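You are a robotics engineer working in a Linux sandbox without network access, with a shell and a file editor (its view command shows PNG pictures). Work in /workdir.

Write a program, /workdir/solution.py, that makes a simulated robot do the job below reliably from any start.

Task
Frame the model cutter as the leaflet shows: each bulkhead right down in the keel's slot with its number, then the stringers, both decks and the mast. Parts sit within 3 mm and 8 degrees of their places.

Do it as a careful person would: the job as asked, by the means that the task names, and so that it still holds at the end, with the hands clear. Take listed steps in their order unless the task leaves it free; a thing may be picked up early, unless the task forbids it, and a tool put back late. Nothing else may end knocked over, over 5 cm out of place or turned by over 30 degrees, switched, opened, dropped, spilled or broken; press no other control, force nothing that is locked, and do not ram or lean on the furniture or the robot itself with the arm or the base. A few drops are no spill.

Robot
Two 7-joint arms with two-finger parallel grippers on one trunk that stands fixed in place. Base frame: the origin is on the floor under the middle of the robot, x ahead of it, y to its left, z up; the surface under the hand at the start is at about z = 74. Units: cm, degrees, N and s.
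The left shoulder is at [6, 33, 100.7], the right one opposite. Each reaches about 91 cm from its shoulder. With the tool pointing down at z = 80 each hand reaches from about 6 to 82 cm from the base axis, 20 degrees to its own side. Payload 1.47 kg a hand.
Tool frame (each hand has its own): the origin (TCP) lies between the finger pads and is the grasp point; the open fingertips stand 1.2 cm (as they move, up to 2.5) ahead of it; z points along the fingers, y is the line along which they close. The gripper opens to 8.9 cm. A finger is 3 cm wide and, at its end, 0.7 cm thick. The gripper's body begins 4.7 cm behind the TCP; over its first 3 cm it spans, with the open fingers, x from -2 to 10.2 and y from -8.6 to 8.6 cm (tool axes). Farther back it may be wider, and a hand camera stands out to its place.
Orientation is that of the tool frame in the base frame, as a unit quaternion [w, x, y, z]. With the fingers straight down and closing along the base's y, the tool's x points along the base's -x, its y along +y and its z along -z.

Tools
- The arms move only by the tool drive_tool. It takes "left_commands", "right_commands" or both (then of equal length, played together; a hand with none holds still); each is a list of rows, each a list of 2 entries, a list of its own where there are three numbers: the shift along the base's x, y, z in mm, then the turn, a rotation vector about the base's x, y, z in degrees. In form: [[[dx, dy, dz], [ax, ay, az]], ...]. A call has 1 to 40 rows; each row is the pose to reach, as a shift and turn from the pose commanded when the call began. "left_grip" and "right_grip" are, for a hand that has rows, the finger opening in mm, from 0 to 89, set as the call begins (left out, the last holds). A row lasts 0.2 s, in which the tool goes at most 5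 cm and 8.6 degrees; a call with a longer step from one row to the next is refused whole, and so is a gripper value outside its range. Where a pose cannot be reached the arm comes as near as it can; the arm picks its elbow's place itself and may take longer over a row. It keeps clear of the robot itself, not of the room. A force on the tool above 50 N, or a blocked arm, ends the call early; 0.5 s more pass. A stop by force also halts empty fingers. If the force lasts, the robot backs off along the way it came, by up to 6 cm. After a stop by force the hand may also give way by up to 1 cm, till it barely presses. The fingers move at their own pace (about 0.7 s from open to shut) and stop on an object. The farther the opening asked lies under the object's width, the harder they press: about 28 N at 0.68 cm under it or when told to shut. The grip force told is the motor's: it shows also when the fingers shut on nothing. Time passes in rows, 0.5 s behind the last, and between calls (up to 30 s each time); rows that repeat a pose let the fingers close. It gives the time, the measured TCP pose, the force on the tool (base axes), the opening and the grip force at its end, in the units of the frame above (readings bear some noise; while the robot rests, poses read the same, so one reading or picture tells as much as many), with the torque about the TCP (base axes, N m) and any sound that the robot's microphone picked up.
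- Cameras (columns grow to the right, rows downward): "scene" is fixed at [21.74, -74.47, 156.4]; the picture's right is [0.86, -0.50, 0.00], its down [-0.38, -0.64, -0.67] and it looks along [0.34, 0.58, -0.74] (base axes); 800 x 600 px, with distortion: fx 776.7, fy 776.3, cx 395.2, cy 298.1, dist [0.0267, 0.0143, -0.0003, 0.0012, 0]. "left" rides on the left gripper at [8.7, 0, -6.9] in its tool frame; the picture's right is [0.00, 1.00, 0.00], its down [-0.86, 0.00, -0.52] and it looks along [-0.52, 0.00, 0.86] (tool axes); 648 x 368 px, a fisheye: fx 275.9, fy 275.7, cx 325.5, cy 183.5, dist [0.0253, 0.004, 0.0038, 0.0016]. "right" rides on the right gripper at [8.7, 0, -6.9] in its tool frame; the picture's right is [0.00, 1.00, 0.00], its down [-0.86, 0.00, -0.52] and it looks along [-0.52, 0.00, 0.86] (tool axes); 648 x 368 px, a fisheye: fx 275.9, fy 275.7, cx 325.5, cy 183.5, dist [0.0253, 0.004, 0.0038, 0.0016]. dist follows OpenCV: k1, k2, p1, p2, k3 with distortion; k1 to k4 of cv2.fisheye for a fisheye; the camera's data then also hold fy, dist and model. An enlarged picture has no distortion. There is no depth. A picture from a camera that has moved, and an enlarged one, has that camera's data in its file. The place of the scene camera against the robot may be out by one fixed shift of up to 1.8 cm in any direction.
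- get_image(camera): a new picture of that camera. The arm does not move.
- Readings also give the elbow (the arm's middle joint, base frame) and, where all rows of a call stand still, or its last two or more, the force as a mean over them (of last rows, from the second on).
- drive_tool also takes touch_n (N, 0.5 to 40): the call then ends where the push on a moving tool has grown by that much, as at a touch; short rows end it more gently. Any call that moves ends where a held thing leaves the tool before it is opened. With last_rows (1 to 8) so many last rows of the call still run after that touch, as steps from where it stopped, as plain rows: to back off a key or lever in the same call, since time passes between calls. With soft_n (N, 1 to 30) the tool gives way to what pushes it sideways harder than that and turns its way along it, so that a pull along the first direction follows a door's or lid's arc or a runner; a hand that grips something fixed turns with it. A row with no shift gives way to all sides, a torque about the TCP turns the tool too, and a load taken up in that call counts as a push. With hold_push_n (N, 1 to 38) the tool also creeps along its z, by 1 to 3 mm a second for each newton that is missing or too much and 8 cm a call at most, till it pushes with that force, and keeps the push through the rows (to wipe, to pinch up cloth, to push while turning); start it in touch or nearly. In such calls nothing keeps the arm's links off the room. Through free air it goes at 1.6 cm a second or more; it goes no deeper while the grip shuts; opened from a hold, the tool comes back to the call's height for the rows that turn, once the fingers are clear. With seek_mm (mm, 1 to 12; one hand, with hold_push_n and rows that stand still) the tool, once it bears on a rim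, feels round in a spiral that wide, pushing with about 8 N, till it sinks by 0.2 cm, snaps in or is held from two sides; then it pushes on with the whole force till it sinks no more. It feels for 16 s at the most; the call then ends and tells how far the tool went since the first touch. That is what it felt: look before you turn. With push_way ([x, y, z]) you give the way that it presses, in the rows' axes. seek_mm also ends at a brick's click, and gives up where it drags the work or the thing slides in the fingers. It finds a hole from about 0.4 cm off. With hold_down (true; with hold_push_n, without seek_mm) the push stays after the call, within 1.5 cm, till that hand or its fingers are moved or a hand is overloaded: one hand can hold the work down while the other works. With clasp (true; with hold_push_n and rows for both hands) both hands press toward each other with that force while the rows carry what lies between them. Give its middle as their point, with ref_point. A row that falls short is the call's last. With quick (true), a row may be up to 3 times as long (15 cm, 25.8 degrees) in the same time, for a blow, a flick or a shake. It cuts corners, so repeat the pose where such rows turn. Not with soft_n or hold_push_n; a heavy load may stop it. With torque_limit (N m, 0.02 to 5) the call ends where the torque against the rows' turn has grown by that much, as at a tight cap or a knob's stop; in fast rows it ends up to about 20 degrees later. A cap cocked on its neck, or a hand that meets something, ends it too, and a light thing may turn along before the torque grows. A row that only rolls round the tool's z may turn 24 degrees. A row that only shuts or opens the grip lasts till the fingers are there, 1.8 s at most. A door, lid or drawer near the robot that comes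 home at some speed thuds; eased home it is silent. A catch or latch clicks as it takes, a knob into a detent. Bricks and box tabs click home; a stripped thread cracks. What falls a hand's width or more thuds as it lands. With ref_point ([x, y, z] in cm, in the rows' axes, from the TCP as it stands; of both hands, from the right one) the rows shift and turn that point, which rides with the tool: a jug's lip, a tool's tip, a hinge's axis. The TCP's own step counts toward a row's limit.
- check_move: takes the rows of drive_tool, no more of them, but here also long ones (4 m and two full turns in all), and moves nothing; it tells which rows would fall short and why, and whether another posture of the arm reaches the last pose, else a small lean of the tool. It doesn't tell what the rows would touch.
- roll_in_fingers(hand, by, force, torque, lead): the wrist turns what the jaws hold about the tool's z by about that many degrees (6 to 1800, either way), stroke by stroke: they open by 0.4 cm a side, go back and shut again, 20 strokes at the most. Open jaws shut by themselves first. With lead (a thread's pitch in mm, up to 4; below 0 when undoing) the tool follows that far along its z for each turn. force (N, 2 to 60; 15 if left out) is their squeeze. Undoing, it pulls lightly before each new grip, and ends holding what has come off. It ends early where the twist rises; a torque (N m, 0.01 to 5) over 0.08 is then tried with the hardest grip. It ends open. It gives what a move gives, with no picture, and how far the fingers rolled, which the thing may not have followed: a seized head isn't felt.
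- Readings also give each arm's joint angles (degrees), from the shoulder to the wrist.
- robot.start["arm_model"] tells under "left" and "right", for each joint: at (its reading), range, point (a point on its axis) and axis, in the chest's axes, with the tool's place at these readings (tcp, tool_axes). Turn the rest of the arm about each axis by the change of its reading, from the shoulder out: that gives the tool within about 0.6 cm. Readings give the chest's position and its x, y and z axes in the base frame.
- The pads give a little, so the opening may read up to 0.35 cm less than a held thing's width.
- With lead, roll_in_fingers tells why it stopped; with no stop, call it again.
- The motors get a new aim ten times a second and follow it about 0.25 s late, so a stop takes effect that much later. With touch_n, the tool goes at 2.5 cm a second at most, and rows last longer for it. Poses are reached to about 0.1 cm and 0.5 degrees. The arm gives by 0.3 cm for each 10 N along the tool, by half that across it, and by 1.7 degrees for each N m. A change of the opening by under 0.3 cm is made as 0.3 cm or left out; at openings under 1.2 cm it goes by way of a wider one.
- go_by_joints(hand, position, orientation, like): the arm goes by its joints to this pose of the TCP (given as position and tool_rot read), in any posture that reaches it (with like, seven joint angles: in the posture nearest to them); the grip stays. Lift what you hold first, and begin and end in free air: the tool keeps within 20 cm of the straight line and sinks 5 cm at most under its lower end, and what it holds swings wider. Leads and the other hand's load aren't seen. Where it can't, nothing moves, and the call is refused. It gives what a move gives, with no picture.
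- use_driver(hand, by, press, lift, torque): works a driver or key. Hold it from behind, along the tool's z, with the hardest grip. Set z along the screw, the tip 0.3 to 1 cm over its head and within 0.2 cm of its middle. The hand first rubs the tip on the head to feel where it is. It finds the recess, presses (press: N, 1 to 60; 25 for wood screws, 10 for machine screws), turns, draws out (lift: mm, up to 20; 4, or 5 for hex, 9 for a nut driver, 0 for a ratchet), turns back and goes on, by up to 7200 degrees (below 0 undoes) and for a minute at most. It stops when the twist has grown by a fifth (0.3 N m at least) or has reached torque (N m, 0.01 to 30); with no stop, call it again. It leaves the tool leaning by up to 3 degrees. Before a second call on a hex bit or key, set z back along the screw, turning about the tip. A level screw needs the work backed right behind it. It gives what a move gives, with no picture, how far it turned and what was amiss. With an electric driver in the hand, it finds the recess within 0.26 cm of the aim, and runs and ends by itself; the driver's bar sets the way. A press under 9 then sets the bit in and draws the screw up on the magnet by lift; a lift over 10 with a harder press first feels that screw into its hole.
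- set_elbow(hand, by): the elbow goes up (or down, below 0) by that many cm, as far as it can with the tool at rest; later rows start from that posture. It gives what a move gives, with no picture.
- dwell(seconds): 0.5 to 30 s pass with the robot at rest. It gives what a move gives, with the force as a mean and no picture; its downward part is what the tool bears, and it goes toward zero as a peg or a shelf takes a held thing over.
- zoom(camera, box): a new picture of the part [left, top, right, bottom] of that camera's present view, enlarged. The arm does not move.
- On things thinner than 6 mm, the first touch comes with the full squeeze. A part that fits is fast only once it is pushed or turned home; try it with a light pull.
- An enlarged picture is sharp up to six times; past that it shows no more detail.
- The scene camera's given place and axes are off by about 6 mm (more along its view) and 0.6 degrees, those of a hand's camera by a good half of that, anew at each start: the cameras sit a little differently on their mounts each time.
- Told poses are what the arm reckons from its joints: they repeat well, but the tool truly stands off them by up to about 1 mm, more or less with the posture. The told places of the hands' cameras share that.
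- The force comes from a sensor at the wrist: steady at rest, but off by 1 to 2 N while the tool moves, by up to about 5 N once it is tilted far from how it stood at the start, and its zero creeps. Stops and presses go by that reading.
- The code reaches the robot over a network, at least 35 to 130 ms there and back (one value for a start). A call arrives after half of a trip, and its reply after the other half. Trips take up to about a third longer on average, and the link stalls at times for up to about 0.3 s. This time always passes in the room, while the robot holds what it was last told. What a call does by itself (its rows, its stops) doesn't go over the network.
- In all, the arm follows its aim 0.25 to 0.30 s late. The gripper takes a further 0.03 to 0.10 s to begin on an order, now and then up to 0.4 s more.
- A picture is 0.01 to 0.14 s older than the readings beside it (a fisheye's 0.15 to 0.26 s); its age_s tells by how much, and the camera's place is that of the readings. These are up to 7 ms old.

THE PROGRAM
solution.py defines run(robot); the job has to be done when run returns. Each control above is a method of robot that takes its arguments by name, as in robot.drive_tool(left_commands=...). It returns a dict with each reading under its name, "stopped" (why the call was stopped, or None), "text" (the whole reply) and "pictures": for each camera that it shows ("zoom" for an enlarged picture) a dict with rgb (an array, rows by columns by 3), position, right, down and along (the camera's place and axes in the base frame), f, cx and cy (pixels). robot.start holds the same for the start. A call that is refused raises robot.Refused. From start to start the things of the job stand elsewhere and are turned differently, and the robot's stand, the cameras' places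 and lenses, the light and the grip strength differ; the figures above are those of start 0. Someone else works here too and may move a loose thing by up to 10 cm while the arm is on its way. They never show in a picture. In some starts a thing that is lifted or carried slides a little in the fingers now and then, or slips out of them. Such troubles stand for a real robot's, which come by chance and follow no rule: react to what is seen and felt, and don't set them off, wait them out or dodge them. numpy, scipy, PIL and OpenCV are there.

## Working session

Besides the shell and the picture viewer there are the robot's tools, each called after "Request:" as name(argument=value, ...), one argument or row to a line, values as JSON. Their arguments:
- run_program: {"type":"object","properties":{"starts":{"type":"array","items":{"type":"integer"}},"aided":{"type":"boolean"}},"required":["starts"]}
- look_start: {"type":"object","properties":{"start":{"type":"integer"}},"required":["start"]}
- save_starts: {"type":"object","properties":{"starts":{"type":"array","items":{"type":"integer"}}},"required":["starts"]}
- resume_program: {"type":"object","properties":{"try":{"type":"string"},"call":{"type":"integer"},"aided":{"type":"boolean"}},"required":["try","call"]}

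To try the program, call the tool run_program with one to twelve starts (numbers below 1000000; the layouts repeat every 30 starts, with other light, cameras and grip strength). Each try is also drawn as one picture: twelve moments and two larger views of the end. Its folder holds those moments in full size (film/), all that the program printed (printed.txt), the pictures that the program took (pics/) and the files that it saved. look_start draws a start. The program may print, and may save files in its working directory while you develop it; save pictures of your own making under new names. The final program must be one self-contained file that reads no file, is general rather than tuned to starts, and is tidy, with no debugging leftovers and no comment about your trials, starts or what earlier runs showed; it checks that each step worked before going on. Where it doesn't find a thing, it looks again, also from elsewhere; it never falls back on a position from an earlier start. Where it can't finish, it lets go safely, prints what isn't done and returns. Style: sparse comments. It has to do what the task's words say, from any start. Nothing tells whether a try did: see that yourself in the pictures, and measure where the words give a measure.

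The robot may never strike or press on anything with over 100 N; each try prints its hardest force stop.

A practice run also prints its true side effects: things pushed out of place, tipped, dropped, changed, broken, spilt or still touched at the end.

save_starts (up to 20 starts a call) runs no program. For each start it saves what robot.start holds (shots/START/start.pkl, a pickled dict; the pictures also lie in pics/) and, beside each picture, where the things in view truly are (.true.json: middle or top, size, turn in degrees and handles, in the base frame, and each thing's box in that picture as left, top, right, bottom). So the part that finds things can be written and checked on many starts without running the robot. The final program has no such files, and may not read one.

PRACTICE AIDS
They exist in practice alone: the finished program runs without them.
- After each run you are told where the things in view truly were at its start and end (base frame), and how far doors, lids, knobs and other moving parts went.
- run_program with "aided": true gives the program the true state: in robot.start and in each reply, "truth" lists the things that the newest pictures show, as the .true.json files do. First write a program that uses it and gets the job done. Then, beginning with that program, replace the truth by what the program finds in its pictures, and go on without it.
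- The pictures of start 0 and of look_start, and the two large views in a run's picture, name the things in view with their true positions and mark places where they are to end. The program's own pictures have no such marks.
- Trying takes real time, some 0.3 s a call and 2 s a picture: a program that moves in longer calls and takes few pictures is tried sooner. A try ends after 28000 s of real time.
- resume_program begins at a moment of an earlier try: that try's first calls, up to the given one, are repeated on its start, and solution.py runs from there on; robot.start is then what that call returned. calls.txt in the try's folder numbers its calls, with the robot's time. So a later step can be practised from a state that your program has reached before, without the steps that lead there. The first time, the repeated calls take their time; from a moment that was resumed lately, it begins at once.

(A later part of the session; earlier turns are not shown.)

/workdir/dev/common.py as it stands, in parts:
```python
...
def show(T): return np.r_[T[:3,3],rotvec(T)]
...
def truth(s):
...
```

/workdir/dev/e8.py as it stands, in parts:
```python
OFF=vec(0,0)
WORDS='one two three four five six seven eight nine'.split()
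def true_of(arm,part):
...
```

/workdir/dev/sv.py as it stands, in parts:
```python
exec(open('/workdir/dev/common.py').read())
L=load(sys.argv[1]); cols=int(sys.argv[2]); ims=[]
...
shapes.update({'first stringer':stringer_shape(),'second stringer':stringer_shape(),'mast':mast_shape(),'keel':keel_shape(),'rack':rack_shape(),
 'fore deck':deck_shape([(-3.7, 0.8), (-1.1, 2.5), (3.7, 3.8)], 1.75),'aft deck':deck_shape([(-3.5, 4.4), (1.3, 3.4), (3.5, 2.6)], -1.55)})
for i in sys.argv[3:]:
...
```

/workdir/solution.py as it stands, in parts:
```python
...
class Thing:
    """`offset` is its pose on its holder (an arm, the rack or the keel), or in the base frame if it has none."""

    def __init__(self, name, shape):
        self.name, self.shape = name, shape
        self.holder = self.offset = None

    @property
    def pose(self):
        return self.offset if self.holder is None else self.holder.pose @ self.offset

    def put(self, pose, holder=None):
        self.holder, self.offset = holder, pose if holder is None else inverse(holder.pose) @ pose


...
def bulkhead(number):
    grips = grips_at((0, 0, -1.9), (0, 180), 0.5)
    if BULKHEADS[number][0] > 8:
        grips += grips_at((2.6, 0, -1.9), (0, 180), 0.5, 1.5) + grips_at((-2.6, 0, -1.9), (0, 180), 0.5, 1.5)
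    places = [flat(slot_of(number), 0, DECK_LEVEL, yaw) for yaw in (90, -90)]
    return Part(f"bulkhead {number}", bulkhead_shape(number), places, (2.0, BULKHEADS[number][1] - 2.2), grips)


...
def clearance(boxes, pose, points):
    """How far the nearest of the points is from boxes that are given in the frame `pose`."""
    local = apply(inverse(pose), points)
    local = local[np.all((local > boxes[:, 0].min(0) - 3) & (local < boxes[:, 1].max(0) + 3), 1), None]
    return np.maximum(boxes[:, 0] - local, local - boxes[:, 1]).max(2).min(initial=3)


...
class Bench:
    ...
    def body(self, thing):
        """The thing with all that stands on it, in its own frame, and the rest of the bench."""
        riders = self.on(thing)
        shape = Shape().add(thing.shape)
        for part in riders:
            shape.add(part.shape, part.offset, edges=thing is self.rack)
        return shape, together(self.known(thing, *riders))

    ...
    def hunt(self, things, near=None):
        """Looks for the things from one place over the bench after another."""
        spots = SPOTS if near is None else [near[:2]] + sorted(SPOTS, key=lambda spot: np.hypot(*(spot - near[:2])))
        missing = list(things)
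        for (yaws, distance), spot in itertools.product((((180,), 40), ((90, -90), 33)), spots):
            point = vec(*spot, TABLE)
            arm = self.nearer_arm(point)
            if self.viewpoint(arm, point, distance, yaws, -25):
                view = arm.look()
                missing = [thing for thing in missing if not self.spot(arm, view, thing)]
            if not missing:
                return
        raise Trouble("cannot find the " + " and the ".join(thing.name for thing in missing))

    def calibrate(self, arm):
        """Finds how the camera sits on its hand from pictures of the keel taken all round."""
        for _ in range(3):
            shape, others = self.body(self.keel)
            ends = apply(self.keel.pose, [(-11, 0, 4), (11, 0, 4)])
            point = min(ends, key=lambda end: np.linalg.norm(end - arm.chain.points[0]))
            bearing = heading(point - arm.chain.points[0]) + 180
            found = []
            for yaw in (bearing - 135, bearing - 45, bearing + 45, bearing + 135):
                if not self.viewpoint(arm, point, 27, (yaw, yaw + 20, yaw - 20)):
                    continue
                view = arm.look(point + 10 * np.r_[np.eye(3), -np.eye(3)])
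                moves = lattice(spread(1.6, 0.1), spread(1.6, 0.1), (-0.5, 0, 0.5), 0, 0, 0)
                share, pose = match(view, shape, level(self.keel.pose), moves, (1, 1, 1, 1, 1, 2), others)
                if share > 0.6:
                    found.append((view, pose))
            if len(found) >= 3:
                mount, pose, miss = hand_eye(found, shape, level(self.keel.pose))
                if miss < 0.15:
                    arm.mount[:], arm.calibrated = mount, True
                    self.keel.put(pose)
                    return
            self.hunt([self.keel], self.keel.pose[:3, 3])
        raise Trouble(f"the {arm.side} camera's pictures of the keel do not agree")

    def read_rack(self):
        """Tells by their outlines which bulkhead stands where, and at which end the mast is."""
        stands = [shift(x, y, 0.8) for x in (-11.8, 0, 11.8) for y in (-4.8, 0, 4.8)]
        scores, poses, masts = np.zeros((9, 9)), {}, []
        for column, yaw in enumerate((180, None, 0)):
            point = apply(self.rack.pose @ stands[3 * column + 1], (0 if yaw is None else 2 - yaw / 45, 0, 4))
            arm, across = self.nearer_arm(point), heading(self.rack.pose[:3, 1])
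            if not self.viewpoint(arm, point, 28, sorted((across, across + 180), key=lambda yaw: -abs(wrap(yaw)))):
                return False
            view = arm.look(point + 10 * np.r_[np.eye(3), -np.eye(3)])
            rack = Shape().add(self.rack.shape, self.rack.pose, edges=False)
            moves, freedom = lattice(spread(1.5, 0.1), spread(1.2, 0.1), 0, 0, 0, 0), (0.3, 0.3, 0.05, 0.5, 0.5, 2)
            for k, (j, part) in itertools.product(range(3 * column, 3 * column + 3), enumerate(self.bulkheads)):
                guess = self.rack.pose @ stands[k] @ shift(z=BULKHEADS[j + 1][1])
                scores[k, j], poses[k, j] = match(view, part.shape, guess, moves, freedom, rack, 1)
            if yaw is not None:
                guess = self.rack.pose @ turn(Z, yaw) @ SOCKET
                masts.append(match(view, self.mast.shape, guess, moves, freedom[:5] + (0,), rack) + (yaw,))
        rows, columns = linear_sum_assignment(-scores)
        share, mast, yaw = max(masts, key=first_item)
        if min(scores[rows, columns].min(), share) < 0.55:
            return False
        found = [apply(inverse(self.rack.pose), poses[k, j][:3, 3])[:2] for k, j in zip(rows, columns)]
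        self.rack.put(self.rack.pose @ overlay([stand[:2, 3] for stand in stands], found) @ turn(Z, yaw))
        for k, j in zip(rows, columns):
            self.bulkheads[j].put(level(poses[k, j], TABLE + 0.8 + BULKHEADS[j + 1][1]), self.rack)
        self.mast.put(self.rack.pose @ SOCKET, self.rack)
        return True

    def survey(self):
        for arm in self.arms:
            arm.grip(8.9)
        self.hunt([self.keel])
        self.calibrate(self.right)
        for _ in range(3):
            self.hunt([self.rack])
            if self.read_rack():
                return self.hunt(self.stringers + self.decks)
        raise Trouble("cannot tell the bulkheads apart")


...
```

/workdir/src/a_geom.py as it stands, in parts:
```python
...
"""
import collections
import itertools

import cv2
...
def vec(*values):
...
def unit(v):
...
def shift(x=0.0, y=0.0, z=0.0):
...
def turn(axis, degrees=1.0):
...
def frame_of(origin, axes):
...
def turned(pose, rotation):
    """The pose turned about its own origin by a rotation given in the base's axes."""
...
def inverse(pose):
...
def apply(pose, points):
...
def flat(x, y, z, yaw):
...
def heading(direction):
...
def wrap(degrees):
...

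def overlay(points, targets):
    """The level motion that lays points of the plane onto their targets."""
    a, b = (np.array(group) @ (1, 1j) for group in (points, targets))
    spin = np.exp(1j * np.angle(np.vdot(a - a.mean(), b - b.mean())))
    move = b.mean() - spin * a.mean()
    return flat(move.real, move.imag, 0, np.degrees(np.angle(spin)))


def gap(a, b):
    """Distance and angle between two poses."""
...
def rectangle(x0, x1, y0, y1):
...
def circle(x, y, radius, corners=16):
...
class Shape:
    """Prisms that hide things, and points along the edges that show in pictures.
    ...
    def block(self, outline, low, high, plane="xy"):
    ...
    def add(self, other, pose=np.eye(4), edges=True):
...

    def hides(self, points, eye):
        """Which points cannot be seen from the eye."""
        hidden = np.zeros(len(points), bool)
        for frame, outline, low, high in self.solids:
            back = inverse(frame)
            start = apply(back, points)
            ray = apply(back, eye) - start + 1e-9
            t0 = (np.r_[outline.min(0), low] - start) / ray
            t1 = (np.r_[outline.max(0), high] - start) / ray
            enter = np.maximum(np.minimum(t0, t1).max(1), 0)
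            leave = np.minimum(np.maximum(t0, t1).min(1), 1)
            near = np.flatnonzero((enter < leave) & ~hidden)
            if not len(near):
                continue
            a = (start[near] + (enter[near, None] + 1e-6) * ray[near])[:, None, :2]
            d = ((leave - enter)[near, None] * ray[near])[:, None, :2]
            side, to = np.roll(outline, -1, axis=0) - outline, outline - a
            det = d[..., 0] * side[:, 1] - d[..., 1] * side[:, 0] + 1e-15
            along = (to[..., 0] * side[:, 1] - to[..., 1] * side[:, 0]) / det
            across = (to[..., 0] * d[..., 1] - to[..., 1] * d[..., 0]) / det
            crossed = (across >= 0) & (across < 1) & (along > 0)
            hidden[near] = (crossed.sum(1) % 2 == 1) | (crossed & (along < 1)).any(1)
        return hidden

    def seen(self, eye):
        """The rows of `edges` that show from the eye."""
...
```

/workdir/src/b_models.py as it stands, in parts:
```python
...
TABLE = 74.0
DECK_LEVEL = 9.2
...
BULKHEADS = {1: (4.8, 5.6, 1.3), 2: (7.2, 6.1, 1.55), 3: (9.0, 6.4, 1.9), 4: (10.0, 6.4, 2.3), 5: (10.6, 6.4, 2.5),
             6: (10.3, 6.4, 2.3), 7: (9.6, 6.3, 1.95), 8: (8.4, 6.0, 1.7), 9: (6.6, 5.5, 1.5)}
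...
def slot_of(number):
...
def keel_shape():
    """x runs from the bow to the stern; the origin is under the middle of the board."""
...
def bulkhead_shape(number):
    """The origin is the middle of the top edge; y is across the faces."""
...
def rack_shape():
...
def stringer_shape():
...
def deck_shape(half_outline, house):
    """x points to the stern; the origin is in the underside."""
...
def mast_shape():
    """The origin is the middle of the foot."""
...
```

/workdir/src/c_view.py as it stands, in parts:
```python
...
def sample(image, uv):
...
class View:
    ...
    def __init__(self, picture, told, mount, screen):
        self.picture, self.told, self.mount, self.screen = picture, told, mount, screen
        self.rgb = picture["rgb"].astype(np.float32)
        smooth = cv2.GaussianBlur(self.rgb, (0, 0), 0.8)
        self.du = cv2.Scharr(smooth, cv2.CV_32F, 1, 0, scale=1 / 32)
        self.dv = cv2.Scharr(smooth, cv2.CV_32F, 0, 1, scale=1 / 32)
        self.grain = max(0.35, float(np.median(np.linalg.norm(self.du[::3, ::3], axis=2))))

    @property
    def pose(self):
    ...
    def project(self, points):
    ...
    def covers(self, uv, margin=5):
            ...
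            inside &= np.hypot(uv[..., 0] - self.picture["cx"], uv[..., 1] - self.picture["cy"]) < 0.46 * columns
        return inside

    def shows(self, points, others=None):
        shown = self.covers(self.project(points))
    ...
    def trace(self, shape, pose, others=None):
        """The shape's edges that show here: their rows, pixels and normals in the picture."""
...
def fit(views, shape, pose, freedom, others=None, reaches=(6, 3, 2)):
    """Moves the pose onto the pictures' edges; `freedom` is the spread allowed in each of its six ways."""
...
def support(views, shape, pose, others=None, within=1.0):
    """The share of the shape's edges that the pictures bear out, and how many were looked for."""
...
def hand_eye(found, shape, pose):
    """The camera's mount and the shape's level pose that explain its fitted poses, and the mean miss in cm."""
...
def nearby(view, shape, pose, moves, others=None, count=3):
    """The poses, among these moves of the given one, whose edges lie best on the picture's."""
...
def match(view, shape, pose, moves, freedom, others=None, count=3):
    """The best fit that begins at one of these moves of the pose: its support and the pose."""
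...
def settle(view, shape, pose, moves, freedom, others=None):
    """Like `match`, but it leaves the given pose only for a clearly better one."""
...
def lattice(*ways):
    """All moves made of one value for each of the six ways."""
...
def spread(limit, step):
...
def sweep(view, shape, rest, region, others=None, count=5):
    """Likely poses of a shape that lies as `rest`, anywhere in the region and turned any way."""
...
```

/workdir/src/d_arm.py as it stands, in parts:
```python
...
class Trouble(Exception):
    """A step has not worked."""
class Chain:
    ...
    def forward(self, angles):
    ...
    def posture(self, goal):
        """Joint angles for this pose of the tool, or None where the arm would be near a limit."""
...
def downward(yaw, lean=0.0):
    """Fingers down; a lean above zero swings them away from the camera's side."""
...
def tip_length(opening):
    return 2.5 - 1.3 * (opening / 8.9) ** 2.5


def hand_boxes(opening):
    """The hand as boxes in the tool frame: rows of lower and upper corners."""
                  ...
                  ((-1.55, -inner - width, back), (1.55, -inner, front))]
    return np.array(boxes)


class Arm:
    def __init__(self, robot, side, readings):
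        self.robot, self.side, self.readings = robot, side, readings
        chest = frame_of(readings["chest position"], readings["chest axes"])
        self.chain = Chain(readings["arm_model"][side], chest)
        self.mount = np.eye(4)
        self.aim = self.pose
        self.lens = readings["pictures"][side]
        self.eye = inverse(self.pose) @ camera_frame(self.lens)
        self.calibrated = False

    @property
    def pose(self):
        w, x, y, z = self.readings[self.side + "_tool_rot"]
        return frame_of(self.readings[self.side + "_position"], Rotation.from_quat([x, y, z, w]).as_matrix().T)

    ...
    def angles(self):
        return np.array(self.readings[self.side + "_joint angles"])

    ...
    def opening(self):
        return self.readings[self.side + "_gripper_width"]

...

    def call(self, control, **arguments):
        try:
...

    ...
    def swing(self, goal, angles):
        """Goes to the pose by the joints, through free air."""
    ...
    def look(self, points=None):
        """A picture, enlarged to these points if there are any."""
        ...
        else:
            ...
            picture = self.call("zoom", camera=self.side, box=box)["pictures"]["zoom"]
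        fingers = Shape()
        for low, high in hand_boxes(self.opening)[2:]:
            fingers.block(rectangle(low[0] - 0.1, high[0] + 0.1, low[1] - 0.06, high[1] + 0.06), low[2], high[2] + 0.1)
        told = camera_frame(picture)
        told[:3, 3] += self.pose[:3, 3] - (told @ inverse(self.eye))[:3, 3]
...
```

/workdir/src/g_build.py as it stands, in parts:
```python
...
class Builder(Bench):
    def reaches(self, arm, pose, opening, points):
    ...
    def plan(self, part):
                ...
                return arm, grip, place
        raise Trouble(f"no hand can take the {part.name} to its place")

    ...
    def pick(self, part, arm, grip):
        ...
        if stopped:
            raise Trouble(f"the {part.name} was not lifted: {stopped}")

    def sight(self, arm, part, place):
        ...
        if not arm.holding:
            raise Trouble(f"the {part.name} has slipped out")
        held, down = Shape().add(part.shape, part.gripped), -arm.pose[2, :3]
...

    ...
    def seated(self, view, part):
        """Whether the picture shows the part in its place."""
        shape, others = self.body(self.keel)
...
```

```bash
cd /workdir && mkdir -p old && cp -r src old/src1 && python3 - <<'EOF'
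import re
def sub(f,a,b):
    s=open(f).read(); assert s.count(a)==1,(f,a,s.count(a)); open(f,'w').write(s.replace(a,b))
A='src/a_geom.py'
sub(A,'import collections\nimport itertools\n','import functools\nimport itertools\n')
sub(A,'''def overlay(points, targets):''','''def angle_between(a, b):
    return float(np.degrees(np.arccos(np.clip(unit(a) @ unit(b), -1, 1))))


def swivel(a, b):
    """The least rotation that turns one direction into another."""
    return turn(unit(np.cross(a, b)), angle_between(a, b))


def about(point, rotation):
    return shift(*point) @ rotation @ shift(*-np.asarray(point))


def overlay(points, targets):''')
sub(A,'''    def hides(self, points, eye):''','''    def surface(self, spacing=0.45):
        """Points all over the solids."""
        points = []
        for frame, outline, low, high in self.solids:
            rim = np.concatenate([np.linspace(a, b, int(np.linalg.norm(b - a) / spacing) + 1, endpoint=False)
                                  for a, b in zip(outline, np.roll(outline, -1, axis=0))])
            grid = itertools.product(*[np.arange(a, b, spacing) for a, b in zip(outline.min(0), outline.max(0))])
            face = [point for point in grid if cv2.pointPolygonTest(np.float32(outline), point, False) > 0]
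            layers = [(rim, z) for z in np.linspace(low, high, int((high - low) / spacing) + 2)]
            points += [apply(frame, np.c_[layer, np.full(len(layer), z)])
                       for layer, z in layers + [(face, low), (face, high)] if len(layer)]
        return np.concatenate(points)

    def hides(self, points, eye):''')
C='src/c_view.py'
sub(C,'''        self.grain = max(0.35, float(np.median(np.linalg.norm(self.du[::3, ::3], axis=2))))
''','''        self.grain = max(0.35, float(np.median(np.linalg.norm(self.du[::3, ::3], axis=2))))
        self.blanked = np.zeros(self.rgb.shape[:2], np.uint8)
''')
sub(C,'''        return inside

''','''        return inside & (sample(self.blanked, uv) == 0)

    def blank(self, shape):
        """Leaves the edges of this shape out of all later matching."""
        edges, _, _ = self.trace(shape, np.eye(4))
        starts, ends = (self.project(edges[:, 0] + side * edges[:, 1]).round().astype(int) for side in (-0.15, 0.15))
        for start, end in zip(starts.tolist(), ends.tolist()):
            cv2.line(self.blanked, start, end, 255, round(self.picture["f"] / 150))
        self.du[self.blanked > 0] = self.dv[self.blanked > 0] = 0

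''')
s=open(C).read()
s+='''

def sphere(count, symmetries):
    """Directions all round, without those from which a shape with these symmetries looks the same."""
    k = np.arange(count) + 0.5
    z = 1 - 2 * k / count
    kept = np.zeros((0, 3))
    for direction in np.c_[np.sqrt(1 - z * z) * np.cos(2.4 * k), np.sqrt(1 - z * z) * np.sin(2.4 * k), z]:
        if all((kept @ symmetry[:3, :3] @ direction).max(initial=-1) < 1 - 3.5 / count for symmetry in symmetries):
            kept = np.r_[kept, [direction]]
    return kept


def clear_edges(view, uv, size):
    """How clearly an edge runs within `size` pixels of these, for normals 15 degrees apart."""
    xx, xy, yy = (view.du ** 2).sum(2), (view.du * view.dv).sum(2), (view.dv ** 2).sum(2)
    maps = []
    for angle in np.radians(np.arange(0, 180, 15)):
        c, s = float(np.cos(angle)), float(np.sin(angle))
        across = np.abs(xx * c * c + 2 * xy * c * s + yy * s * s)
        strength = np.maximum(np.sqrt(across) - 2 * np.sqrt(np.abs(xx + yy - across)), 0) / view.grain
        clear = sample(cv2.dilate(strength ** 2 / (strength ** 2 + 25), np.ones((size, size), np.uint8)), uv)
        maps.append((100 * (clear - 0.6 * cv2.blur(clear, (13, 13)))).astype(np.int16))
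    return maps


def scan(view, shape, symmetries, point, count=25):
    """Likely poses of a shape that lies any way round, on or a little over the table near the point."""
    eye, corners = view.pose[:3, 3], shape.corners()
    middle = (corners.min(0) + corners.max(0)) / 2
    radius, distance = np.linalg.norm(corners - middle, axis=1).max(), np.linalg.norm(point - eye)
    camera = turned(view.pose, swivel(view.pose[:3, 2], point - eye))
    cell = np.clip(radius / 27, 0.16, 0.3) / distance
    rim, size = int(1.4 * radius / distance / cell) + 2, 2 * int(0.36 / cell)
    steps = (np.arange(size + 2 * rim) - size / 2 - rim) * cell
    offsets = np.stack(np.broadcast_arrays(steps[:, None], steps[None], 0), -1)
    angles = np.linalg.norm(offsets, axis=-1, keepdims=True)
    rays = (np.sin(angles) * unit(offsets) + np.cos(angles) * Z) @ camera[:3, :3].T
    maps = clear_edges(view, view.project(eye + rays), int(0.9 * cell * view.picture["f"]) * 2 + 1)
    rays = rays[rim:-rim, rim:-rim]
    ranges = {}
    for far in distance * 1.11 ** np.arange(-3, 4):
        possible = np.abs(eye[2] + far * rays[..., 2] - TABLE - 4.8) < 4.8 + 0.05 * far
        rows, columns = np.nonzero(possible)
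        if len(rows) > 50:
            window = slice(rows.min(), rows.max() + 1), slice(columns.min(), columns.max() + 1)
            ranges[far] = window, possible[window]
    peaks = []
    for direction in sphere(150, symmetries):
        facing = swivel(direction, -Z)
        edges = shape.seen(middle + distance * direction)
        local, along = apply(facing, edges[:, 0] - middle), apply(facing, edges[:, 1]) @ (1, 1j, 0)
        lengths = np.cumsum(np.abs(along))
        some = np.searchsorted(lengths, (np.arange(44) + 0.5) / 44 * lengths[-1])
        points, normals = local[some] @ (1, 1j, 0) * distance / (distance + local[some, 2]), 1j * along[some]
        bulk = (0.5 + cv2.contourArea(cv2.convexHull(np.float32(local[:, :2]))) / radius ** 2) ** 0.3
        for roll in np.arange(0, 360, np.clip(45 / radius, 3, 12)):
            spin = np.exp(1j * np.radians(roll))
            layers = [maps[k] for k in np.round(np.angle(normals * spin, deg=True) / 15).astype(int) % 12]
            for far, ((rows, columns), possible) in ranges.items():
                cells = points * spin / far / cell + (rim + rows.start + 0.5) + 1j * (rim + columns.start + 0.5)
                score = np.zeros(possible.shape, np.int16)
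                for layer, i, j in zip(layers, cells.real.astype(int).tolist(), cells.imag.astype(int).tolist()):
                    score += layer[i:i + len(score), j:j + score.shape[1]]
                score *= possible
                best = np.unravel_index(score.argmax(), score.shape)
                peaks.append((score[best] * bulk, rays[rows, columns][best], far, roll, facing))
    poses = []
    for _, ray, far, roll, facing in sorted(peaks, key=first_item, reverse=True)[:3000]:
        pose = turned(camera, swivel(camera[:3, 2], ray)) @ shift(z=far) @ turn(Z, roll) @ facing @ shift(*-middle)
        alike = [other for known_ray, other in poses if known_ray @ ray > np.cos(1.5 / distance)]
        if len(alike) < 5 and all(gap(pose, other)[1] > 25 for other in alike):
            poses.append((ray, pose))
        if len(poses) == count:
            break
    return [pose for _, pose in poses]


def evidence(views, shape, pose, others):
    share, count = support(views, shape, pose, others, 1.5)
    return (share - 0.3) * count


def recognise(views, shape, symmetries, point, others):
    """The poses of a shape, lying any way round, that pictures from several sides agree on; the best first."""
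    loose = (1.5, 1.5, 1.5, 12, 12, 12)
    found = []
    for view in views:
        poses = [fit([view], shape, pose, loose, None, (12, 6, 3)) for pose in scan(view, shape, symmetries, point)]
        for pose in sorted(poses, key=lambda pose: -evidence([view], shape, pose, None))[:6]:
            ray = pose[:3, :3].T @ unit(apply(pose, shape.corners().mean(0)) - view.pose[:3, 3])
            for other in views:
                if other is not view:
                    guess = nearby(other, shape, pose, spread(4, 0.1)[:, None] * np.r_[ray, 0, 0, 0], None, 1)[0]
                    guess = fit(views, shape, guess, loose, others, (12, 6, 3, 2))
                    found.append((evidence(views, shape, guess, others), guess))
    return sorted(found, key=first_item, reverse=True)
'''
open(C,'w').write(s)
D='src/d_arm.py'
sub(D,'''    return 2.5 - 1.3 * (opening / 8.9) ** 2.5
''','''    """How far the fingers end ahead of the TCP; they swing on links."""
    return np.sqrt(5.5 ** 2 - (opening / 2 - 0.9) ** 2) - 3.0
''')
sub(D,'''    return np.array(boxes)

''','''    return np.array(boxes)


def blocks(boxes):
    shape = Shape()
    for low, high in boxes:
        shape.block(rectangle(low[0], high[0], low[1], high[1]), low[2], high[2])
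    return shape

''')
sub(D,'''        fingers = Shape()
        for low, high in hand_boxes(self.opening)[2:]:
            fingers.block(rectangle(low[0] - 0.1, high[0] + 0.1, low[1] - 0.06, high[1] + 0.06), low[2], high[2] + 0.1)
''','''        fingers = blocks(hand_boxes(self.opening)[2:] + ((-0.1, -0.06, 0), (0.1, 0.06, 0.1)))
''')
sub(D,'''        self.calibrated = False
''','')
EOF
cat > src/e_things.py <<'EOF'


# ---------------------------------------------------------------- things and how they can be held

class Thing:
    """`offset` is its pose on its holder (an arm, the rack or the keel), or in the base frame if it has none."""

    def __init__(self, name, shape):
        self.name, self.shape = name, shape
        self.cloud, self.corners = shape.surface(), shape.corners()
        self.middle = (self.corners.min(0) + self.corners.max(0)) / 2
        self.holder = self.offset = self.last_seen = None

    @property
    def pose(self):
        return self.offset if self.holder is None else self.holder.pose @ self.offset

    @property
    def centre(self):
        return apply(self.pose, self.middle)

    def put(self, pose, holder=None):
        self.holder, self.offset = holder, pose if holder is None else inverse(holder.pose) @ pose

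    def lose(self):
        self.last_seen, self.holder, self.offset = self.centre, None, None


class Part(Thing):
    """`seats` are its poses on the keel. On the way in it can catch up to `mouth` above; under `slack` it drops home."""

    def __init__(self, name, shape, grips, seats, symmetries, mouth, slack=0.0):
        super().__init__(name, shape)
        self.grips = [grip for grip in grips if clearance(hand_boxes(grip.width + 0.3), grip.tool, self.cloud) > 0.05]
        self.seats, self.symmetries, self.mouth, self.slack = seats, symmetries, mouth, slack
        self.gripped, self.in_doubt = None, False


class Grip:
    """A pose of the tool in the part's frame, the width between the fingers, and how poor a hold that is."""

    def __init__(self, tool, width, cost=0.0):
        self.tool, self.width, self.cost = tool, width, cost


def grips_at(tips, approach, closing, width, leans=(0,), cost=0.0):
    """Grips whose fingers come along `approach`, or lean from it, and end at this point of the part."""
    frame = frame_of(tips, [np.cross(closing, approach), closing, approach])
    return [Grip(frame @ shift(z=-1.5 * abs(np.sin(np.radians(lean)))) @ turn(Z, flip) @ turn(Y, lean)
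                 @ shift(z=-tip_length(width)), width, cost + abs(lean) / 30) for flip in (0, 180) for lean in leans]


def face_grips(shape, middle, step, depths):
    """Grips by the faces of the shape's first prism, from all round its rim."""
    frame, outline, low, high = shape.solids[0]
    hull, grips = cv2.convexHull(np.float32(outline)), []
    for angle, aside in itertools.product(range(0, 360, step), (0, 2.6, -2.6)):
        across, inward, normal = (frame @ turn(Z, angle))[:3, :3].T
        line = middle + aside * across + spread(7, 0.05)[:, None] * inward
        line = line[[cv2.pointPolygonTest(hull, point, False) >= 0 for point in apply(inverse(frame), line)[:, :2]]]
        for depth in depths:
            if 0.05 * len(line) > depth + 0.3:
                grips += grips_at(line[0] + depth * inward, inward, normal, high - low,
                                  cost=0.7 * (3.3 - depth) + 0.6 * abs(aside))
    return grips


def edge_grips(middle, normal, closing, width, thickness):
    """Grips across a plate, by its edges."""
    return [grip for side in (normal, -normal) for depth, leans, cost in ((thickness / 2 - 0.03, (0,), 2.5),
                                                                         (1.0, (0, 20, -20, 40, -40), 1.5))
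            for grip in grips_at(middle + depth * side, side, closing, width, leans, cost)]


LEANS = (0, 12, -12, 24, -24, 40, -40)
UPRIGHT = [np.eye(4), turn(Z, 180)]


def bulkhead(number):
    shape, (width, height, _) = bulkhead_shape(number), BULKHEADS[number]
    top = 0.6 if number in (2, 8) else 0
    grips = face_grips(shape, vec(0, 0, -2.7), 15, (3.3, 2.6, 1.9, 1.2))
    grips += edge_grips(vec(0, 0, (top - height) / 2), Y, Z, height + top, 0.5)
    if width < 8:
        grips += edge_grips(vec(0, 0, -1), Y, X, width, 0.5)
    seat = flat(slot_of(number), 0, DECK_LEVEL, 90)
    return Part(f"bulkhead {number}", shape, grips, [seat], UPRIGHT, height - 2.2, 1.45)


def stringer(name):
    grips = []
    for x, side in itertools.product((2, -2, 6, -6), (1, -1)):
        grips += grips_at((x, 0, 0.7 + 0.55 * side), side * Z, Y, 0.8, LEANS, abs(x) / 3)
        grips += grips_at((x, 0.3 * side, 0.7), side * Y, Z, 1.4, LEANS, abs(x) / 3)
    seats = [shift(0, y, DECK_LEVEL - 0.7) for y in (2.8, -2.8)]
    symmetries = UPRIGHT + [about(0.7 * Z, turn(axis, 180)) for axis in (X, Y)]
    return Part(name, stringer_shape(), grips, seats, symmetries, 0.7)


def deck(name, half_outline, house, middle):
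    shape = deck_shape(half_outline, house)
    grips = grips_at((house, 0, 0.45), -Z, Y, 2.8, LEANS) + grips_at((house, 0, 0.45), -Z, X, 3.7, LEANS, 0.5)
    grips += edge_grips(0.15 * Z, Z, X, 2 * half_outline[-1][0], 0.3) + face_grips(shape, 0.15 * Z, 30, (2.0, 1.2))
    return Part(name, shape, grips, [shift(middle, 0, DECK_LEVEL)], [np.eye(4)], 0.6)


def mast():
    symmetries, grips = [turn(Z, yaw) for yaw in range(0, 360, 45)], []
    for outward, closing, _ in [symmetry[:3, :3].T for symmetry in symmetries]:
        grips += grips_at((0, 0, 9.3), -Z, closing, 0.8, (0, 12, 24, 40))
        for height, depth in itertools.product((7.5, 10, 4.5), (0.33, 1.2)):
            grips += grips_at(height * Z - depth * outward, -outward, closing, 0.8, (0, 25, -25, 45, -45),
                              2 - depth + abs(height - 7.5) / 4)
    return Part("mast", mast_shape(), grips, [shift(-2, 0, 7.0)], symmetries, 1.6)


def together(things, edges=False):
    shape = Shape()
    for thing in things:
        shape.add(thing.shape, thing.pose, edges)
    return shape


def level(pose, z=TABLE):
    return flat(pose[0, 3], pose[1, 3], z, heading(pose[:3, 0]))


def around(point, distance):
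    return point + distance * np.r_[np.eye(3), -np.eye(3)]


def clearance(boxes, pose, points):
    """How far the nearest of the points is from boxes that are given in the frame `pose`."""
    local = apply(inverse(pose), points)
    local = local[np.all((local > boxes[:, 0].min(0) - 3) & (local < boxes[:, 1].max(0) + 3), 1), None]
    return np.maximum(boxes[:, 0] - local, local - boxes[:, 1]).max(2).min(initial=3)


def separation(boxes, pose, other_boxes, other_pose):
    """How far apart two sets of boxes are, at the least."""
    ours, theirs = pose[:3, :3].T, other_pose[:3, :3].T
    axes = np.r_[ours, theirs, np.cross(ours[:, None], theirs).reshape(9, 3)]
    axes = unit(axes[np.linalg.norm(axes, axis=1) > 1e-3])
    apart = np.abs((apply(pose, boxes.mean(1))[:, None] - apply(other_pose, other_boxes.mean(1))) @ axes.T)
    spans = (np.ptp(boxes, axis=1) @ np.abs(ours @ axes.T))[:, None] + np.ptp(other_boxes, axis=1) @ np.abs(theirs @ axes.T)
    return (apart - spans / 2).max(2).min()


def box_corners(boxes):
    return np.stack([boxes[:, ends, range(3)] for ends in itertools.product((0, 1), repeat=3)]).reshape(-1, 3)
EOF
python3 - <<'EOF'
import time
for f in ['a_geom','b_models','c_view','d_arm','e_things']: exec(open(f'/workdir/src/{f}.py').read())
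t=time.time()
for p in [bulkhead(n) for n in (1,2,5)]+[stringer('s'),deck("fore deck", [(-3.7, 0.8), (-1.1, 2.5), (3.7, 3.8)], 1.75, -14.9),mast()]:
    print(p.name,len(p.grips),len(p.cloud),len(sphere(150,p.symmetries)),len(p.shape.edges),round(time.time()-t,1))
print(len(keel_shape().surface()),len(rack_shape().surface()),[round(tip_length(o),2) for o in (0,.5,1.8,2.8,6.4,7.6,8.9)])
EOF
```

```text
bulkhead 1 308 367 75 520 1.6
bulkhead 2 564 552 75 630 1.6
bulkhead 5 586 850 75 852 1.6
s 208 534 36 296 1.6
fore deck 116 752 150 482 1.6
mast 528 878 27 1152 1.6
11286 11452 [np.float64(2.43), np.float64(2.46), np.float64(2.5), np.float64(2.48), np.float64(2.0), np.float64(1.67), np.float64(1.2)]
```

```bash
cd /workdir && rm src/g_build.py && cat > src/f_bench.py <<'EOF'


# ---------------------------------------------------------------- the bench, and moving about over it

CRUISE = TABLE + 17
DETOURS = sorted(itertools.product((0, 3, 7, 12), (0, 4, -4, 9, -9), (0, 7)), key=lambda way: np.abs(way).sum())


class Bench:
    def __init__(self, robot):
        readings = dict(robot.start)
        self.right, self.left = self.arms = [Arm(robot, side, readings) for side in ("right", "left")]
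        self.keel, self.rack = Thing("keel", keel_shape()), Thing("rack", rack_shape())
        self.bulkheads = [bulkhead(number) for number in BULKHEADS]
        self.stringers = [stringer("first stringer"), stringer("second stringer")]
        self.decks = [deck("fore deck", [(-3.7, 0.8), (-1.1, 2.5), (3.7, 3.8)], 1.75, -14.9),
                      deck("aft deck", [(-3.5, 4.4), (1.3, 3.4), (3.5, 2.6)], -1.55, 14.7)]
        self.mast = mast()
        self.parts = self.bulkheads + self.stringers + self.decks + [self.mast]

    def other(self, arm):
        return self.left if arm is self.right else self.right

    def nearer_arm(self, point):
        return min(self.arms, key=lambda arm: np.linalg.norm(point - arm.shoulder) - 15 * (arm is self.right))

    def known(self, *but):
        return [thing for thing in [self.keel, self.rack] + self.parts if thing.offset is not None and thing not in but]

    def on(self, holder):
        return [part for part in self.parts if part.holder is holder]

    def obstacles(self, *but):
        standing = [thing for thing in self.known(*but) if thing.holder not in self.arms]
        return np.concatenate([np.zeros((0, 3))] + [apply(thing.pose, thing.cloud) for thing in standing])

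    def scenery(self, arm, *but):
        """All that can hide something from this arm's camera, as one shape."""
        other = self.other(arm)
        return together(self.known(*but)).add(blocks(hand_boxes(other.opening)), other.pose)

    def outline(self, arm):
        """The hand and its load as boxes in the tool frame."""
        loads = [apply(part.offset, part.corners) for part in self.on(arm)]
        return np.concatenate([hand_boxes(arm.opening)] + [[(load.min(0), load.max(0))] for load in loads])

    def overreach(self, points):
        """How far the points go into the room behind the keel, where the leaflets stand."""
        if self.keel.offset is None:
            return -np.inf
        return np.max(points[..., 0] - self.keel.pose[0, 3] - 12 - 0.45 * (points[..., 2] - TABLE))

    def room(self, arm, pose, points):
        """How far the hand and its load would be, at this pose, from the points and from the other hand."""
        boxes, other = self.outline(arm), self.other(arm)
        return min(clearance(boxes, pose, points), separation(boxes, pose, self.outline(other), other.pose))

    def gates(self, arm, pose, points):
        """Poses in free air with a straight way to this one, and the arm's postures there; the nearest first."""
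        corners = apply(pose, box_corners(self.outline(arm)))
        lift, inward = max(CRUISE - corners[:, 2].min(), 0), unit((arm.shoulder - pose[:3, 3]) * (1, 1, 0))
        tight = min(self.room(arm, pose, points) - 0.05, 0.8)
        for up, nearer, back in DETOURS:
            move = (lift + up) * Z + nearer * inward - back * pose[:3, 2]
            move -= max(self.overreach(corners + move) + 0.5, 0) * X
            gate = shift(*move) @ pose
            if self.room(arm, gate, points) > 2:
                angles = arm.angles if gap(gate, arm.aim)[0] < 0.1 and pose is arm.aim else arm.chain.posture(gate)
                if angles is not None and all(self.room(arm, shift(*share * move) @ pose, points) >= tight
                                              for share in np.linspace(0.15, 0.9, 6)):
                    yield gate, angles

    def route(self, arm, goal):
        """Two gates with a free swing between them."""
        points, corners = self.obstacles(), box_corners(self.outline(arm))
        ends = self.gates(arm, arm.aim, points), self.gates(arm, goal, points)
        starts, stops = [], []
        for count in (1, 3, 12):
            starts += itertools.islice(ends[0], count)
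            stops += itertools.islice(ends[1], count)
            for (start, first), (stop, last) in itertools.product(starts, stops):
                path = (arm.chain.forward(first + share * (last - first))[0] for share in np.linspace(0.04, 0.96, 24))
                if all(self.overreach(apply(pose, corners)) < 1.5 and self.room(arm, pose, points) > 1.8
                       and apply(pose, corners)[:, 2].min() > CRUISE - 3 for pose in path):
                    return start, stop, last
        raise Trouble(f"there is no free way for the {arm.side} arm")

    def travel(self, arm, goal):
        """Takes the hand and its load to the pose, over everything on the bench."""
        distance, angle = gap(arm.aim, goal)
        if distance < 2 and angle < 10:
            stopped = arm.move(goal, touch_n=10)
        else:
            start, stop, angles = self.route(arm, goal)
            stopped = gap(start, arm.aim)[0] > 0.1 and arm.move(start, settle=0)
            stopped = stopped or arm.swing(stop, angles) or arm.move(goal)
        if stopped or gap(arm.pose, goal)[0] > 0.5:
            raise Trouble(f"the {arm.side} arm did not get to its goal: {stopped}")

    def park(self, arm):
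        rest = shift(38, np.sign(arm.shoulder[1]) * 44, TABLE + 34) @ downward(180)
        if gap(arm.pose, rest)[0] > 2:
            self.travel(arm, rest)

    def take_turn(self, arm):
        if not self.on(self.other(arm)):
            self.park(self.other(arm))

    def viewpoint(self, arm, point, distance, yaws, lean=0):
        """Brings the camera to face the point, with the first of these yaws that the arm can take."""
        self.take_turn(arm)
        if arm.opening < 8.5 and not self.on(arm):
            arm.grip(8.9)
        outward, points = unit((point - arm.shoulder) * (1, 1, 0)), self.obstacles()
        corners, tries = box_corners(self.outline(arm)), 0
        for tilt, yaw in itertools.product((0, 12, -12, 24, 36), yaws):
            pose = arm.facing(point, distance, turn(np.cross(outward, Z), tilt) @ downward(yaw, lean))
            if (tries < 3 and self.overreach(apply(pose, corners)) < 1 and self.room(arm, pose, points) > 2
                    and arm.chain.posture(pose) is not None):
                try:
                    self.travel(arm, pose)
                    return True
                except Trouble as trouble:
                    note('viewpoint', trouble)  # dev
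                    tries += 1
        return False
EOF
cat > src/g_survey.py <<'EOF'


# ---------------------------------------------------------------- finding things

AREA = ((18, 88), (-58, 32))
SPOTS = [(52, -14), (40, -14), (54, -40), (40, -38), (70, -40), (52, 14), (40, 12), (68, 14), (64, -14)]
SOCKET = shift(19, 4.8, 0.8)


def nearest_first(spots, point):
    return [tuple(point[:2])] + sorted(spots, key=lambda spot: np.hypot(*(spot - point[:2])))


def squared(part, pose):
    """The pose without the slight tilt that a fit leaves in a part which lies flat."""
    if len(part.symmetries) > 4:
        pose = pose @ turn(Z, heading(pose[2]))
    axes = np.r_[pose[:3, :3].T, -pose[:3, :3].T]
    upright = axes[axes[:, 2].argmax()]
    return about(apply(pose, part.middle), swivel(upright, Z)) @ pose if angle_between(upright, Z) < 2 else pose


class Surveyor(Bench):
    def body(self, arm, thing):
        """The thing with all that stands on it, in its own frame, and the rest of the bench."""
        riders = self.on(thing)
        shape = Shape().add(thing.shape)
        for part in riders:
            shape.add(part.shape, part.offset, edges=thing is self.rack)
        return shape, self.scenery(arm, thing, *riders)

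    def spot(self, arm, view, thing):
        """Searches a wide picture for a thing that stands on the table. Gives a place worth a closer look, if any."""
        shape, others = self.body(arm, thing)
        corners, loose = thing.corners, (0.5, 0.5, 0.3, 0.5, 0.5, 3)
        ends = [corners[side * corners[:, 0] > 0.8 * np.max(side * corners[:, 0])] for side in (-1, 1)]
        moves = lattice(spread(1.2, 0.3), spread(0.9, 0.3), 0, 0, 0, (-2, 0, 2))
        found = []
        for score, pose in sweep(view, thing.shape, shift(z=TABLE), AREA, others):
            if score > 0.3 and not others.hides(apply(pose, [thing.middle]), pose[:3, 3] + 1.5 * Z)[0]:
                pose = fit([view], shape, nearby(view, shape, pose, moves, others, 1)[0], loose, others, (4, 2))
                share = support([view], shape, pose, others)[0]
                note(' spot', thing.name, score, share, show(pose))  # dev
                if share > 0.35:
                    found.append((score if thing is self.rack else share, pose))
        for _, pose in sorted(found, key=first_item, reverse=True)[:1 if thing is self.rack else 2]:
            if min(view.shows(apply(pose, end)).mean() for end in ends) < 0.6:
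                return pose[:3, 3]
            small = np.ptp(view.project(apply(pose, corners)), axis=0).max() < 220
            views = [arm.look(apply(pose, corners)) if small else view]
            pose = fit(views, shape, pose, loose, others)
            if support(views, shape, pose, others, 1.2)[0] > (0.45 if thing is self.rack else 0.72):
                thing.put(level(pose))
                break
        return None

    def hunt(self, things, near=None):
        """Looks for the things from one place over the bench after another."""
        for thing in things:
            thing.offset = None
        spots = SPOTS if near is None else nearest_first(SPOTS, near)
        queue = [(spot, yaws, True) for yaws in ((180,), (90, -90)) for spot in spots]
        while queue:
            spot, yaws, planned = queue.pop(0)
            point = vec(spot[0], spot[1], TABLE)
            arm = self.nearer_arm(point)
            if self.viewpoint(arm, point, 40 if 180 in yaws else 33, yaws, -25):
                view = arm.look()
                hints = [self.spot(arm, view, thing) for thing in things if thing.offset is None]
                if all(thing.offset is not None for thing in things):
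                    return
                queue[:0] = [(hint, yaws, False) for hint in hints if hint is not None and planned][:1]
        raise Trouble("cannot find the " + " and the ".join(thing.name for thing in things if thing.offset is None))

    def calibrate(self, arm):
        """Finds how the camera sits on its hand from pictures of the keel taken all round."""
        for _ in range(3):
            ends = apply(self.keel.pose, [(-11, 0, 4), (11, 0, 4)])
            point = min(ends, key=lambda end: np.linalg.norm(end - arm.shoulder))
            bearing = heading(point - arm.shoulder) + 180
            found = []
            for yaw in (bearing - 135, bearing - 45, bearing + 45, bearing + 135):
                if self.viewpoint(arm, point, 27, (yaw, yaw + 20, yaw - 20)):
                    view, (shape, others) = arm.look(around(point, 10)), self.body(arm, self.keel)
                    moves = lattice(spread(1.6, 0.1), spread(1.6, 0.1), (-0.5, 0, 0.5), 0, 0, 0)
                    share, pose = match(view, shape, level(self.keel.pose), moves, (1, 1, 1, 1, 1, 2), others)
                    if share > 0.6:
                        found.append((view, pose))
            if len(found) >= 3:
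                mount, pose, miss = hand_eye(found, self.keel.shape, level(self.keel.pose))
                note('calibrate', arm.side, len(found), miss)  # dev
                if miss < 0.15:
                    arm.mount[:] = mount
                    return self.keel.put(pose)
            self.hunt([self.keel], self.keel.centre)
        raise Trouble(f"the {arm.side} camera's pictures of the keel do not agree")

    def read_rack(self):
        """Tells by their outlines which bulkhead stands where, and at which end the mast is."""
        stands = [shift(x, y, 0.8) for x in (-11.8, 0, 11.8) for y in (-4.8, 0, 4.8)]
        scores, poses, masts = np.zeros((9, 9)), {}, []
        for column, yaw in enumerate((180, None, 0)):
            point = apply(self.rack.pose @ stands[3 * column + 1], (0 if yaw is None else 2 - yaw / 45, 0, 4))
            arm, across = self.nearer_arm(point), heading(self.rack.pose[:3, 1])
            if not self.viewpoint(arm, point, 28, sorted((across, across + 180), key=lambda yaw: -abs(wrap(yaw)))):
                return False
            view, rack = arm.look(around(point, 10)), together([self.rack])
            moves, freedom = lattice(spread(1.5, 0.1), spread(1.2, 0.1), 0, 0, 0, 0), (0.3, 0.3, 0.05, 0.5, 0.5, 2)
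            for k, (j, part) in itertools.product(range(3 * column, 3 * column + 3), enumerate(self.bulkheads)):
                guess = self.rack.pose @ stands[k] @ shift(z=BULKHEADS[j + 1][1])
                scores[k, j], poses[k, j] = match(view, part.shape, guess, moves, freedom, rack, 1)
            if yaw is not None:
                guess = self.rack.pose @ turn(Z, yaw) @ SOCKET
                masts.append(match(view, self.mast.shape, guess, moves, freedom[:5] + (0,), rack) + (yaw,))
        rows, columns = linear_sum_assignment(-scores)
        share, _, yaw = max(masts, key=first_item)
        note('rack', scores[rows, columns], columns + 1, share)  # dev
        if min(scores[rows, columns].min(), share) < 0.55:
            return False
        found = [apply(inverse(self.rack.pose), poses[k, j][:3, 3])[:2] for k, j in zip(rows, columns)]
        self.rack.put(self.rack.pose @ overlay([stand[:2, 3] for stand in stands], found) @ turn(Z, yaw))
        for k, j in zip(rows, columns):
            self.bulkheads[j].put(level(poses[k, j], TABLE + 0.8 + BULKHEADS[j + 1][1]), self.rack)
        self.mast.put(self.rack.pose @ SOCKET, self.rack)
        return True

    def survey(self):
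        self.hunt([self.keel])
        for arm in (self.left, self.right):
            self.calibrate(arm)
        for aside in (None, 0, 4, -4):
            self.hunt([self.rack], None if aside is None else self.rack.centre + aside)
            if self.read_rack():
                return self.hunt(self.stringers + self.decks)
        raise Trouble("cannot tell the bulkheads apart")

    def views_round(self, point, distance, reach, yaws):
        """Pictures of a place from several sides, with the edges of all known things left out."""
        arm, views = self.nearer_arm(point), []
        for yaw in yaws:
            if self.viewpoint(arm, point, distance, (yaw, yaw + 25, yaw - 25)):
                views.append(arm.look(around(point, reach)))
                views[-1].blank(together(self.known(), edges=True))
        return views

    def search(self, part):
        """Finds a part that may lie any way round, beginning where it was last seen."""
        grid = itertools.product(np.arange(28, 80, 15), np.arange(-48, 30, 15))
        for spot in nearest_first(list(grid), part.last_seen):
            point, others = vec(*spot, TABLE + 3), together(self.known())
            views = self.views_round(point, 32, 12, (180, 60, -60))
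            for _, pose in recognise(views, part.shape, part.symmetries, point, others)[:1]:
                note('recognised', part.name, support(views, part.shape, pose, others, 1.5), show(pose))  # dev
                if support(views, part.shape, pose, others, 1.5)[0] < 0.45:
                    continue
                close = self.views_round(apply(pose, part.middle), 26, 1 + np.ptp(part.corners) / 2, (120, 0, -120))
                pose = fit(close or views, part.shape, pose, (0.3, 0.3, 0.3, 4, 4, 4), others, (10, 5, 3, 2))
                note('confirmed', support(close or views, part.shape, pose, others, 1.5), show(pose))  # dev
                if support(close or views, part.shape, pose, others, 1.5)[0] > 0.45:
                    return part.put(squared(part, pose))
        raise Trouble(f"cannot find the {part.name}")
EOF
cat > src/h_plan.py <<'EOF'


# ---------------------------------------------------------------- choosing grips

HOVER = 8.0
GAPE = 1.3
RELEASE = 0.8
MEETINGS = [(44, 4), (44, -12), (54, 4)]


def tilt(pose):
    return angle_between(pose[:3, 2], -Z)


def closing_boxes(width, gape):
    return np.r_[hand_boxes(width), hand_boxes(min(width + gape, 8.9))]


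class Plan:
    """The ways in which a part can get to its place, from where it lies or from the hand that has it."""

    def __init__(self, bench, part):
        self.bench, self.part, self.points = bench, part, bench.obstacles(part)
        filled = [apply(other.offset, other.middle) for other in bench.on(bench.keel) if other is not part]
        self.places = [seat @ symmetry for seat in part.seats for symmetry in part.symmetries
                       if all(np.linalg.norm(apply(seat, part.middle) - middle) > 1 for middle in filled)]
        self.margin = 0.02 if part.holder in bench.arms else 0.08
        for name in ("can_take", "drop", "finishers"):
            setattr(self, name, functools.lru_cache(None)(getattr(self, name)))

    def strain(self, arm, pose):
        """How awkward a pose is: leaning, far back, with the camera outward, or on the other arm's side."""
        position = pose[:3, 3]
        outward = pose[:3, 0] @ unit(position - self.bench.keel.pose[:3, 3] + 10 * X)
        return (tilt(pose) / 20 + 0.4 * outward + max(self.bench.overreach(position) + 3, 0) / 2
                + 0.5 * (arm is not self.bench.nearer_arm(position)))

    def free(self, boxes, pose, margin, beyond=0.0):
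        corners = apply(pose, box_corners(boxes))
        return (corners[:, 2].min() > TABLE + margin and self.bench.overreach(corners) < beyond
                and clearance(boxes, pose, self.points) > margin)

    def can_take(self, arm, grip):
        pose, beyond = self.part.pose @ grip.tool, max(self.bench.overreach(self.part.centre) + 2.5, 0)
        return (self.free(closing_boxes(grip.width, GAPE), pose @ shift(z=-0.25), 0.1, beyond)
                and self.free(hand_boxes(8.9), pose @ shift(z=-HOVER), 0.5, beyond)
                and arm.reaches(pose, pose @ shift(z=-HOVER), shift(z=HOVER) @ pose))

    def drop(self, arm, grip, place):
        """How far over this place the fingers have to let go; None if that is too far or out of reach."""
        pose, boxes = self.bench.keel.pose @ place @ grip.tool, closing_boxes(grip.width, RELEASE)

        def free(height):
            return self.free(boxes, shift(z=height) @ pose, self.margin)

        if not (all(free(self.part.slack + up) for up in (0, 2, 4)) and arm.reaches(pose, shift(z=HOVER) @ pose)):
            return None
        heights = np.r_[np.arange(self.part.slack, 0, -0.1), 0]
        return min(itertools.takewhile(free, heights))

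    def endings(self, arm, grip):
        """The places at which this grip has the hand fairly upright, each with its cost."""
        poses = [(self.bench.keel.pose @ place @ grip.tool, k) for k, place in enumerate(self.places)]
        return [(self.strain(arm, pose), k) for pose, k in poses if tilt(pose) < 62]

    def landing(self, arm, grip):
        """The best place for a part held like this and the height to let go at, or None."""
        for _, k in sorted(self.endings(arm, grip)):
            if self.drop(arm, grip, k) is not None:
                return self.places[k], self.drop(arm, grip, k)
        return None

    def finishers(self, arm):
        """The best grips with which this arm can fit the part."""
        ways = [(grip.cost + min(ends)[0], grip) for grip in self.part.grips if (ends := self.endings(arm, grip))]
        return list(itertools.islice((grip for _, grip in sorted(ways, key=first_item) if self.landing(arm, grip)), 40))

    def first_grip(self):
        """The arm and the grip to pick the part up with, or None. One that needs no handover comes first."""
        takes = [(grip.cost + self.strain(arm, pose), arm, grip) for grip in self.part.grips for arm in self.bench.arms
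                 if tilt(pose := self.part.pose @ grip.tool) < 62]
        direct = [(cost + more, arm, grip, k) for cost, arm, grip in takes for more, k in self.endings(arm, grip)]
        for _, arm, grip, k in sorted(direct, key=first_item):
            if self.can_take(arm, grip) and self.drop(arm, grip, k) is not None:
                return arm, grip
        ways = (way for _, *way in sorted(takes, key=first_item) if self.can_take(*way))
        ways = list(itertools.islice(ways, 24))
        for hops, (arm, grip) in itertools.product((1, 2), ways):
            if self.handover(arm, grip, hops):
                return arm, grip
        return None

    def handover(self, giver, held, hops):
        """The other hand's grip and a pose of the part for passing it on, if that many handovers lead to its place."""
        taker = self.bench.other(giver)
        grips = self.finishers(taker) if hops == 1 else sorted(self.part.grips, key=lambda grip: grip.cost)
        giving = closing_boxes(held.width, GAPE)
        for grip in grips:
            if (separation(giving, held.tool, closing_boxes(grip.width, GAPE), grip.tool) > 0.35
                    and separation(giving, held.tool, hand_boxes(8.9), grip.tool @ shift(z=-HOVER)) > 1
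                    and (hops == 1 or self.handover(taker, grip, 1))):
                meeting = self.meeting({giver: held, taker: grip})
                if meeting is not None:
                    return grip, meeting
        return None

    def meeting(self, grips):
        """A pose of the part in free air at which each arm can have its grip, or None."""
        right, left = (apply(grips[arm].tool, -20 * Z) for arm in self.bench.arms)
        facing, ways = swivel(left - right, Y) @ shift(*-self.part.middle), []
        for roll, yaw in itertools.product(range(0, 360, 30), (0, 25, -25)):
            pose = turn(Z, yaw) @ turn(Y, roll) @ facing
            tilts = [tilt(pose @ grip.tool) for grip in grips.values()]
            if max(tilts) < 100:
                ways += [(sum(tilts) / 30 + abs(yaw) / 40 + height / 6 + k, shift(*spot, TABLE + height) @ pose)
                         for k, spot in enumerate(MEETINGS) for height in (17, 23, 30)]
        load = np.array([(self.part.corners.min(0), self.part.corners.max(0))])
        for _, pose in sorted(ways, key=first_item)[:80]:
            tools = [(arm, pose @ grip.tool, pose @ grip.tool @ shift(z=-HOVER)) for arm, grip in grips.items()]
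            if (self.free(load, pose, 2.5) and all(self.free(hand_boxes(8.9), tool, 2.5) for _, tool, _ in tools)
                    and all(arm.reaches(*poses) for arm, *poses in tools)):
                return pose
        return None
EOF
python3 - <<'EOF'
def sub(f,a,b):
    s=open(f).read(); assert s.count(a)==1,(f,a,s.count(a)); open(f,'w').write(s.replace(a,b))
H='/workdir/src/h_plan.py'
sub(H,'''    def drop(self, arm, grip, place):
        """How far over this place the fingers have to let go; None if that is too far or out of reach."""
        pose, boxes = self.bench.keel.pose @ place @ grip.tool,''','''    def drop(self, arm, grip, k):
        """How far over the k-th place the fingers have to let go; None if that is too far or out of reach."""
        pose, boxes = self.bench.keel.pose @ self.places[k] @ grip.tool,''')
D='/workdir/src/d_arm.py'
sub(D,'''        self.mount = np.eye(4)
''','''        self.shoulder, self.mount = self.chain.points[0], np.eye(4)
''')
sub(D,'''    def call(self, control''','''    def reaches(self, *poses):
        return all(self.chain.posture(pose) is not None for pose in poses)

    def call(self, control''')
EOF
cat > src/i_build.py <<'EOF'


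# ---------------------------------------------------------------- building

NUDGES = np.r_[[(0, 0)], circle(0, 0, 0.15, 4), circle(0, 0, 0.28, 6)]


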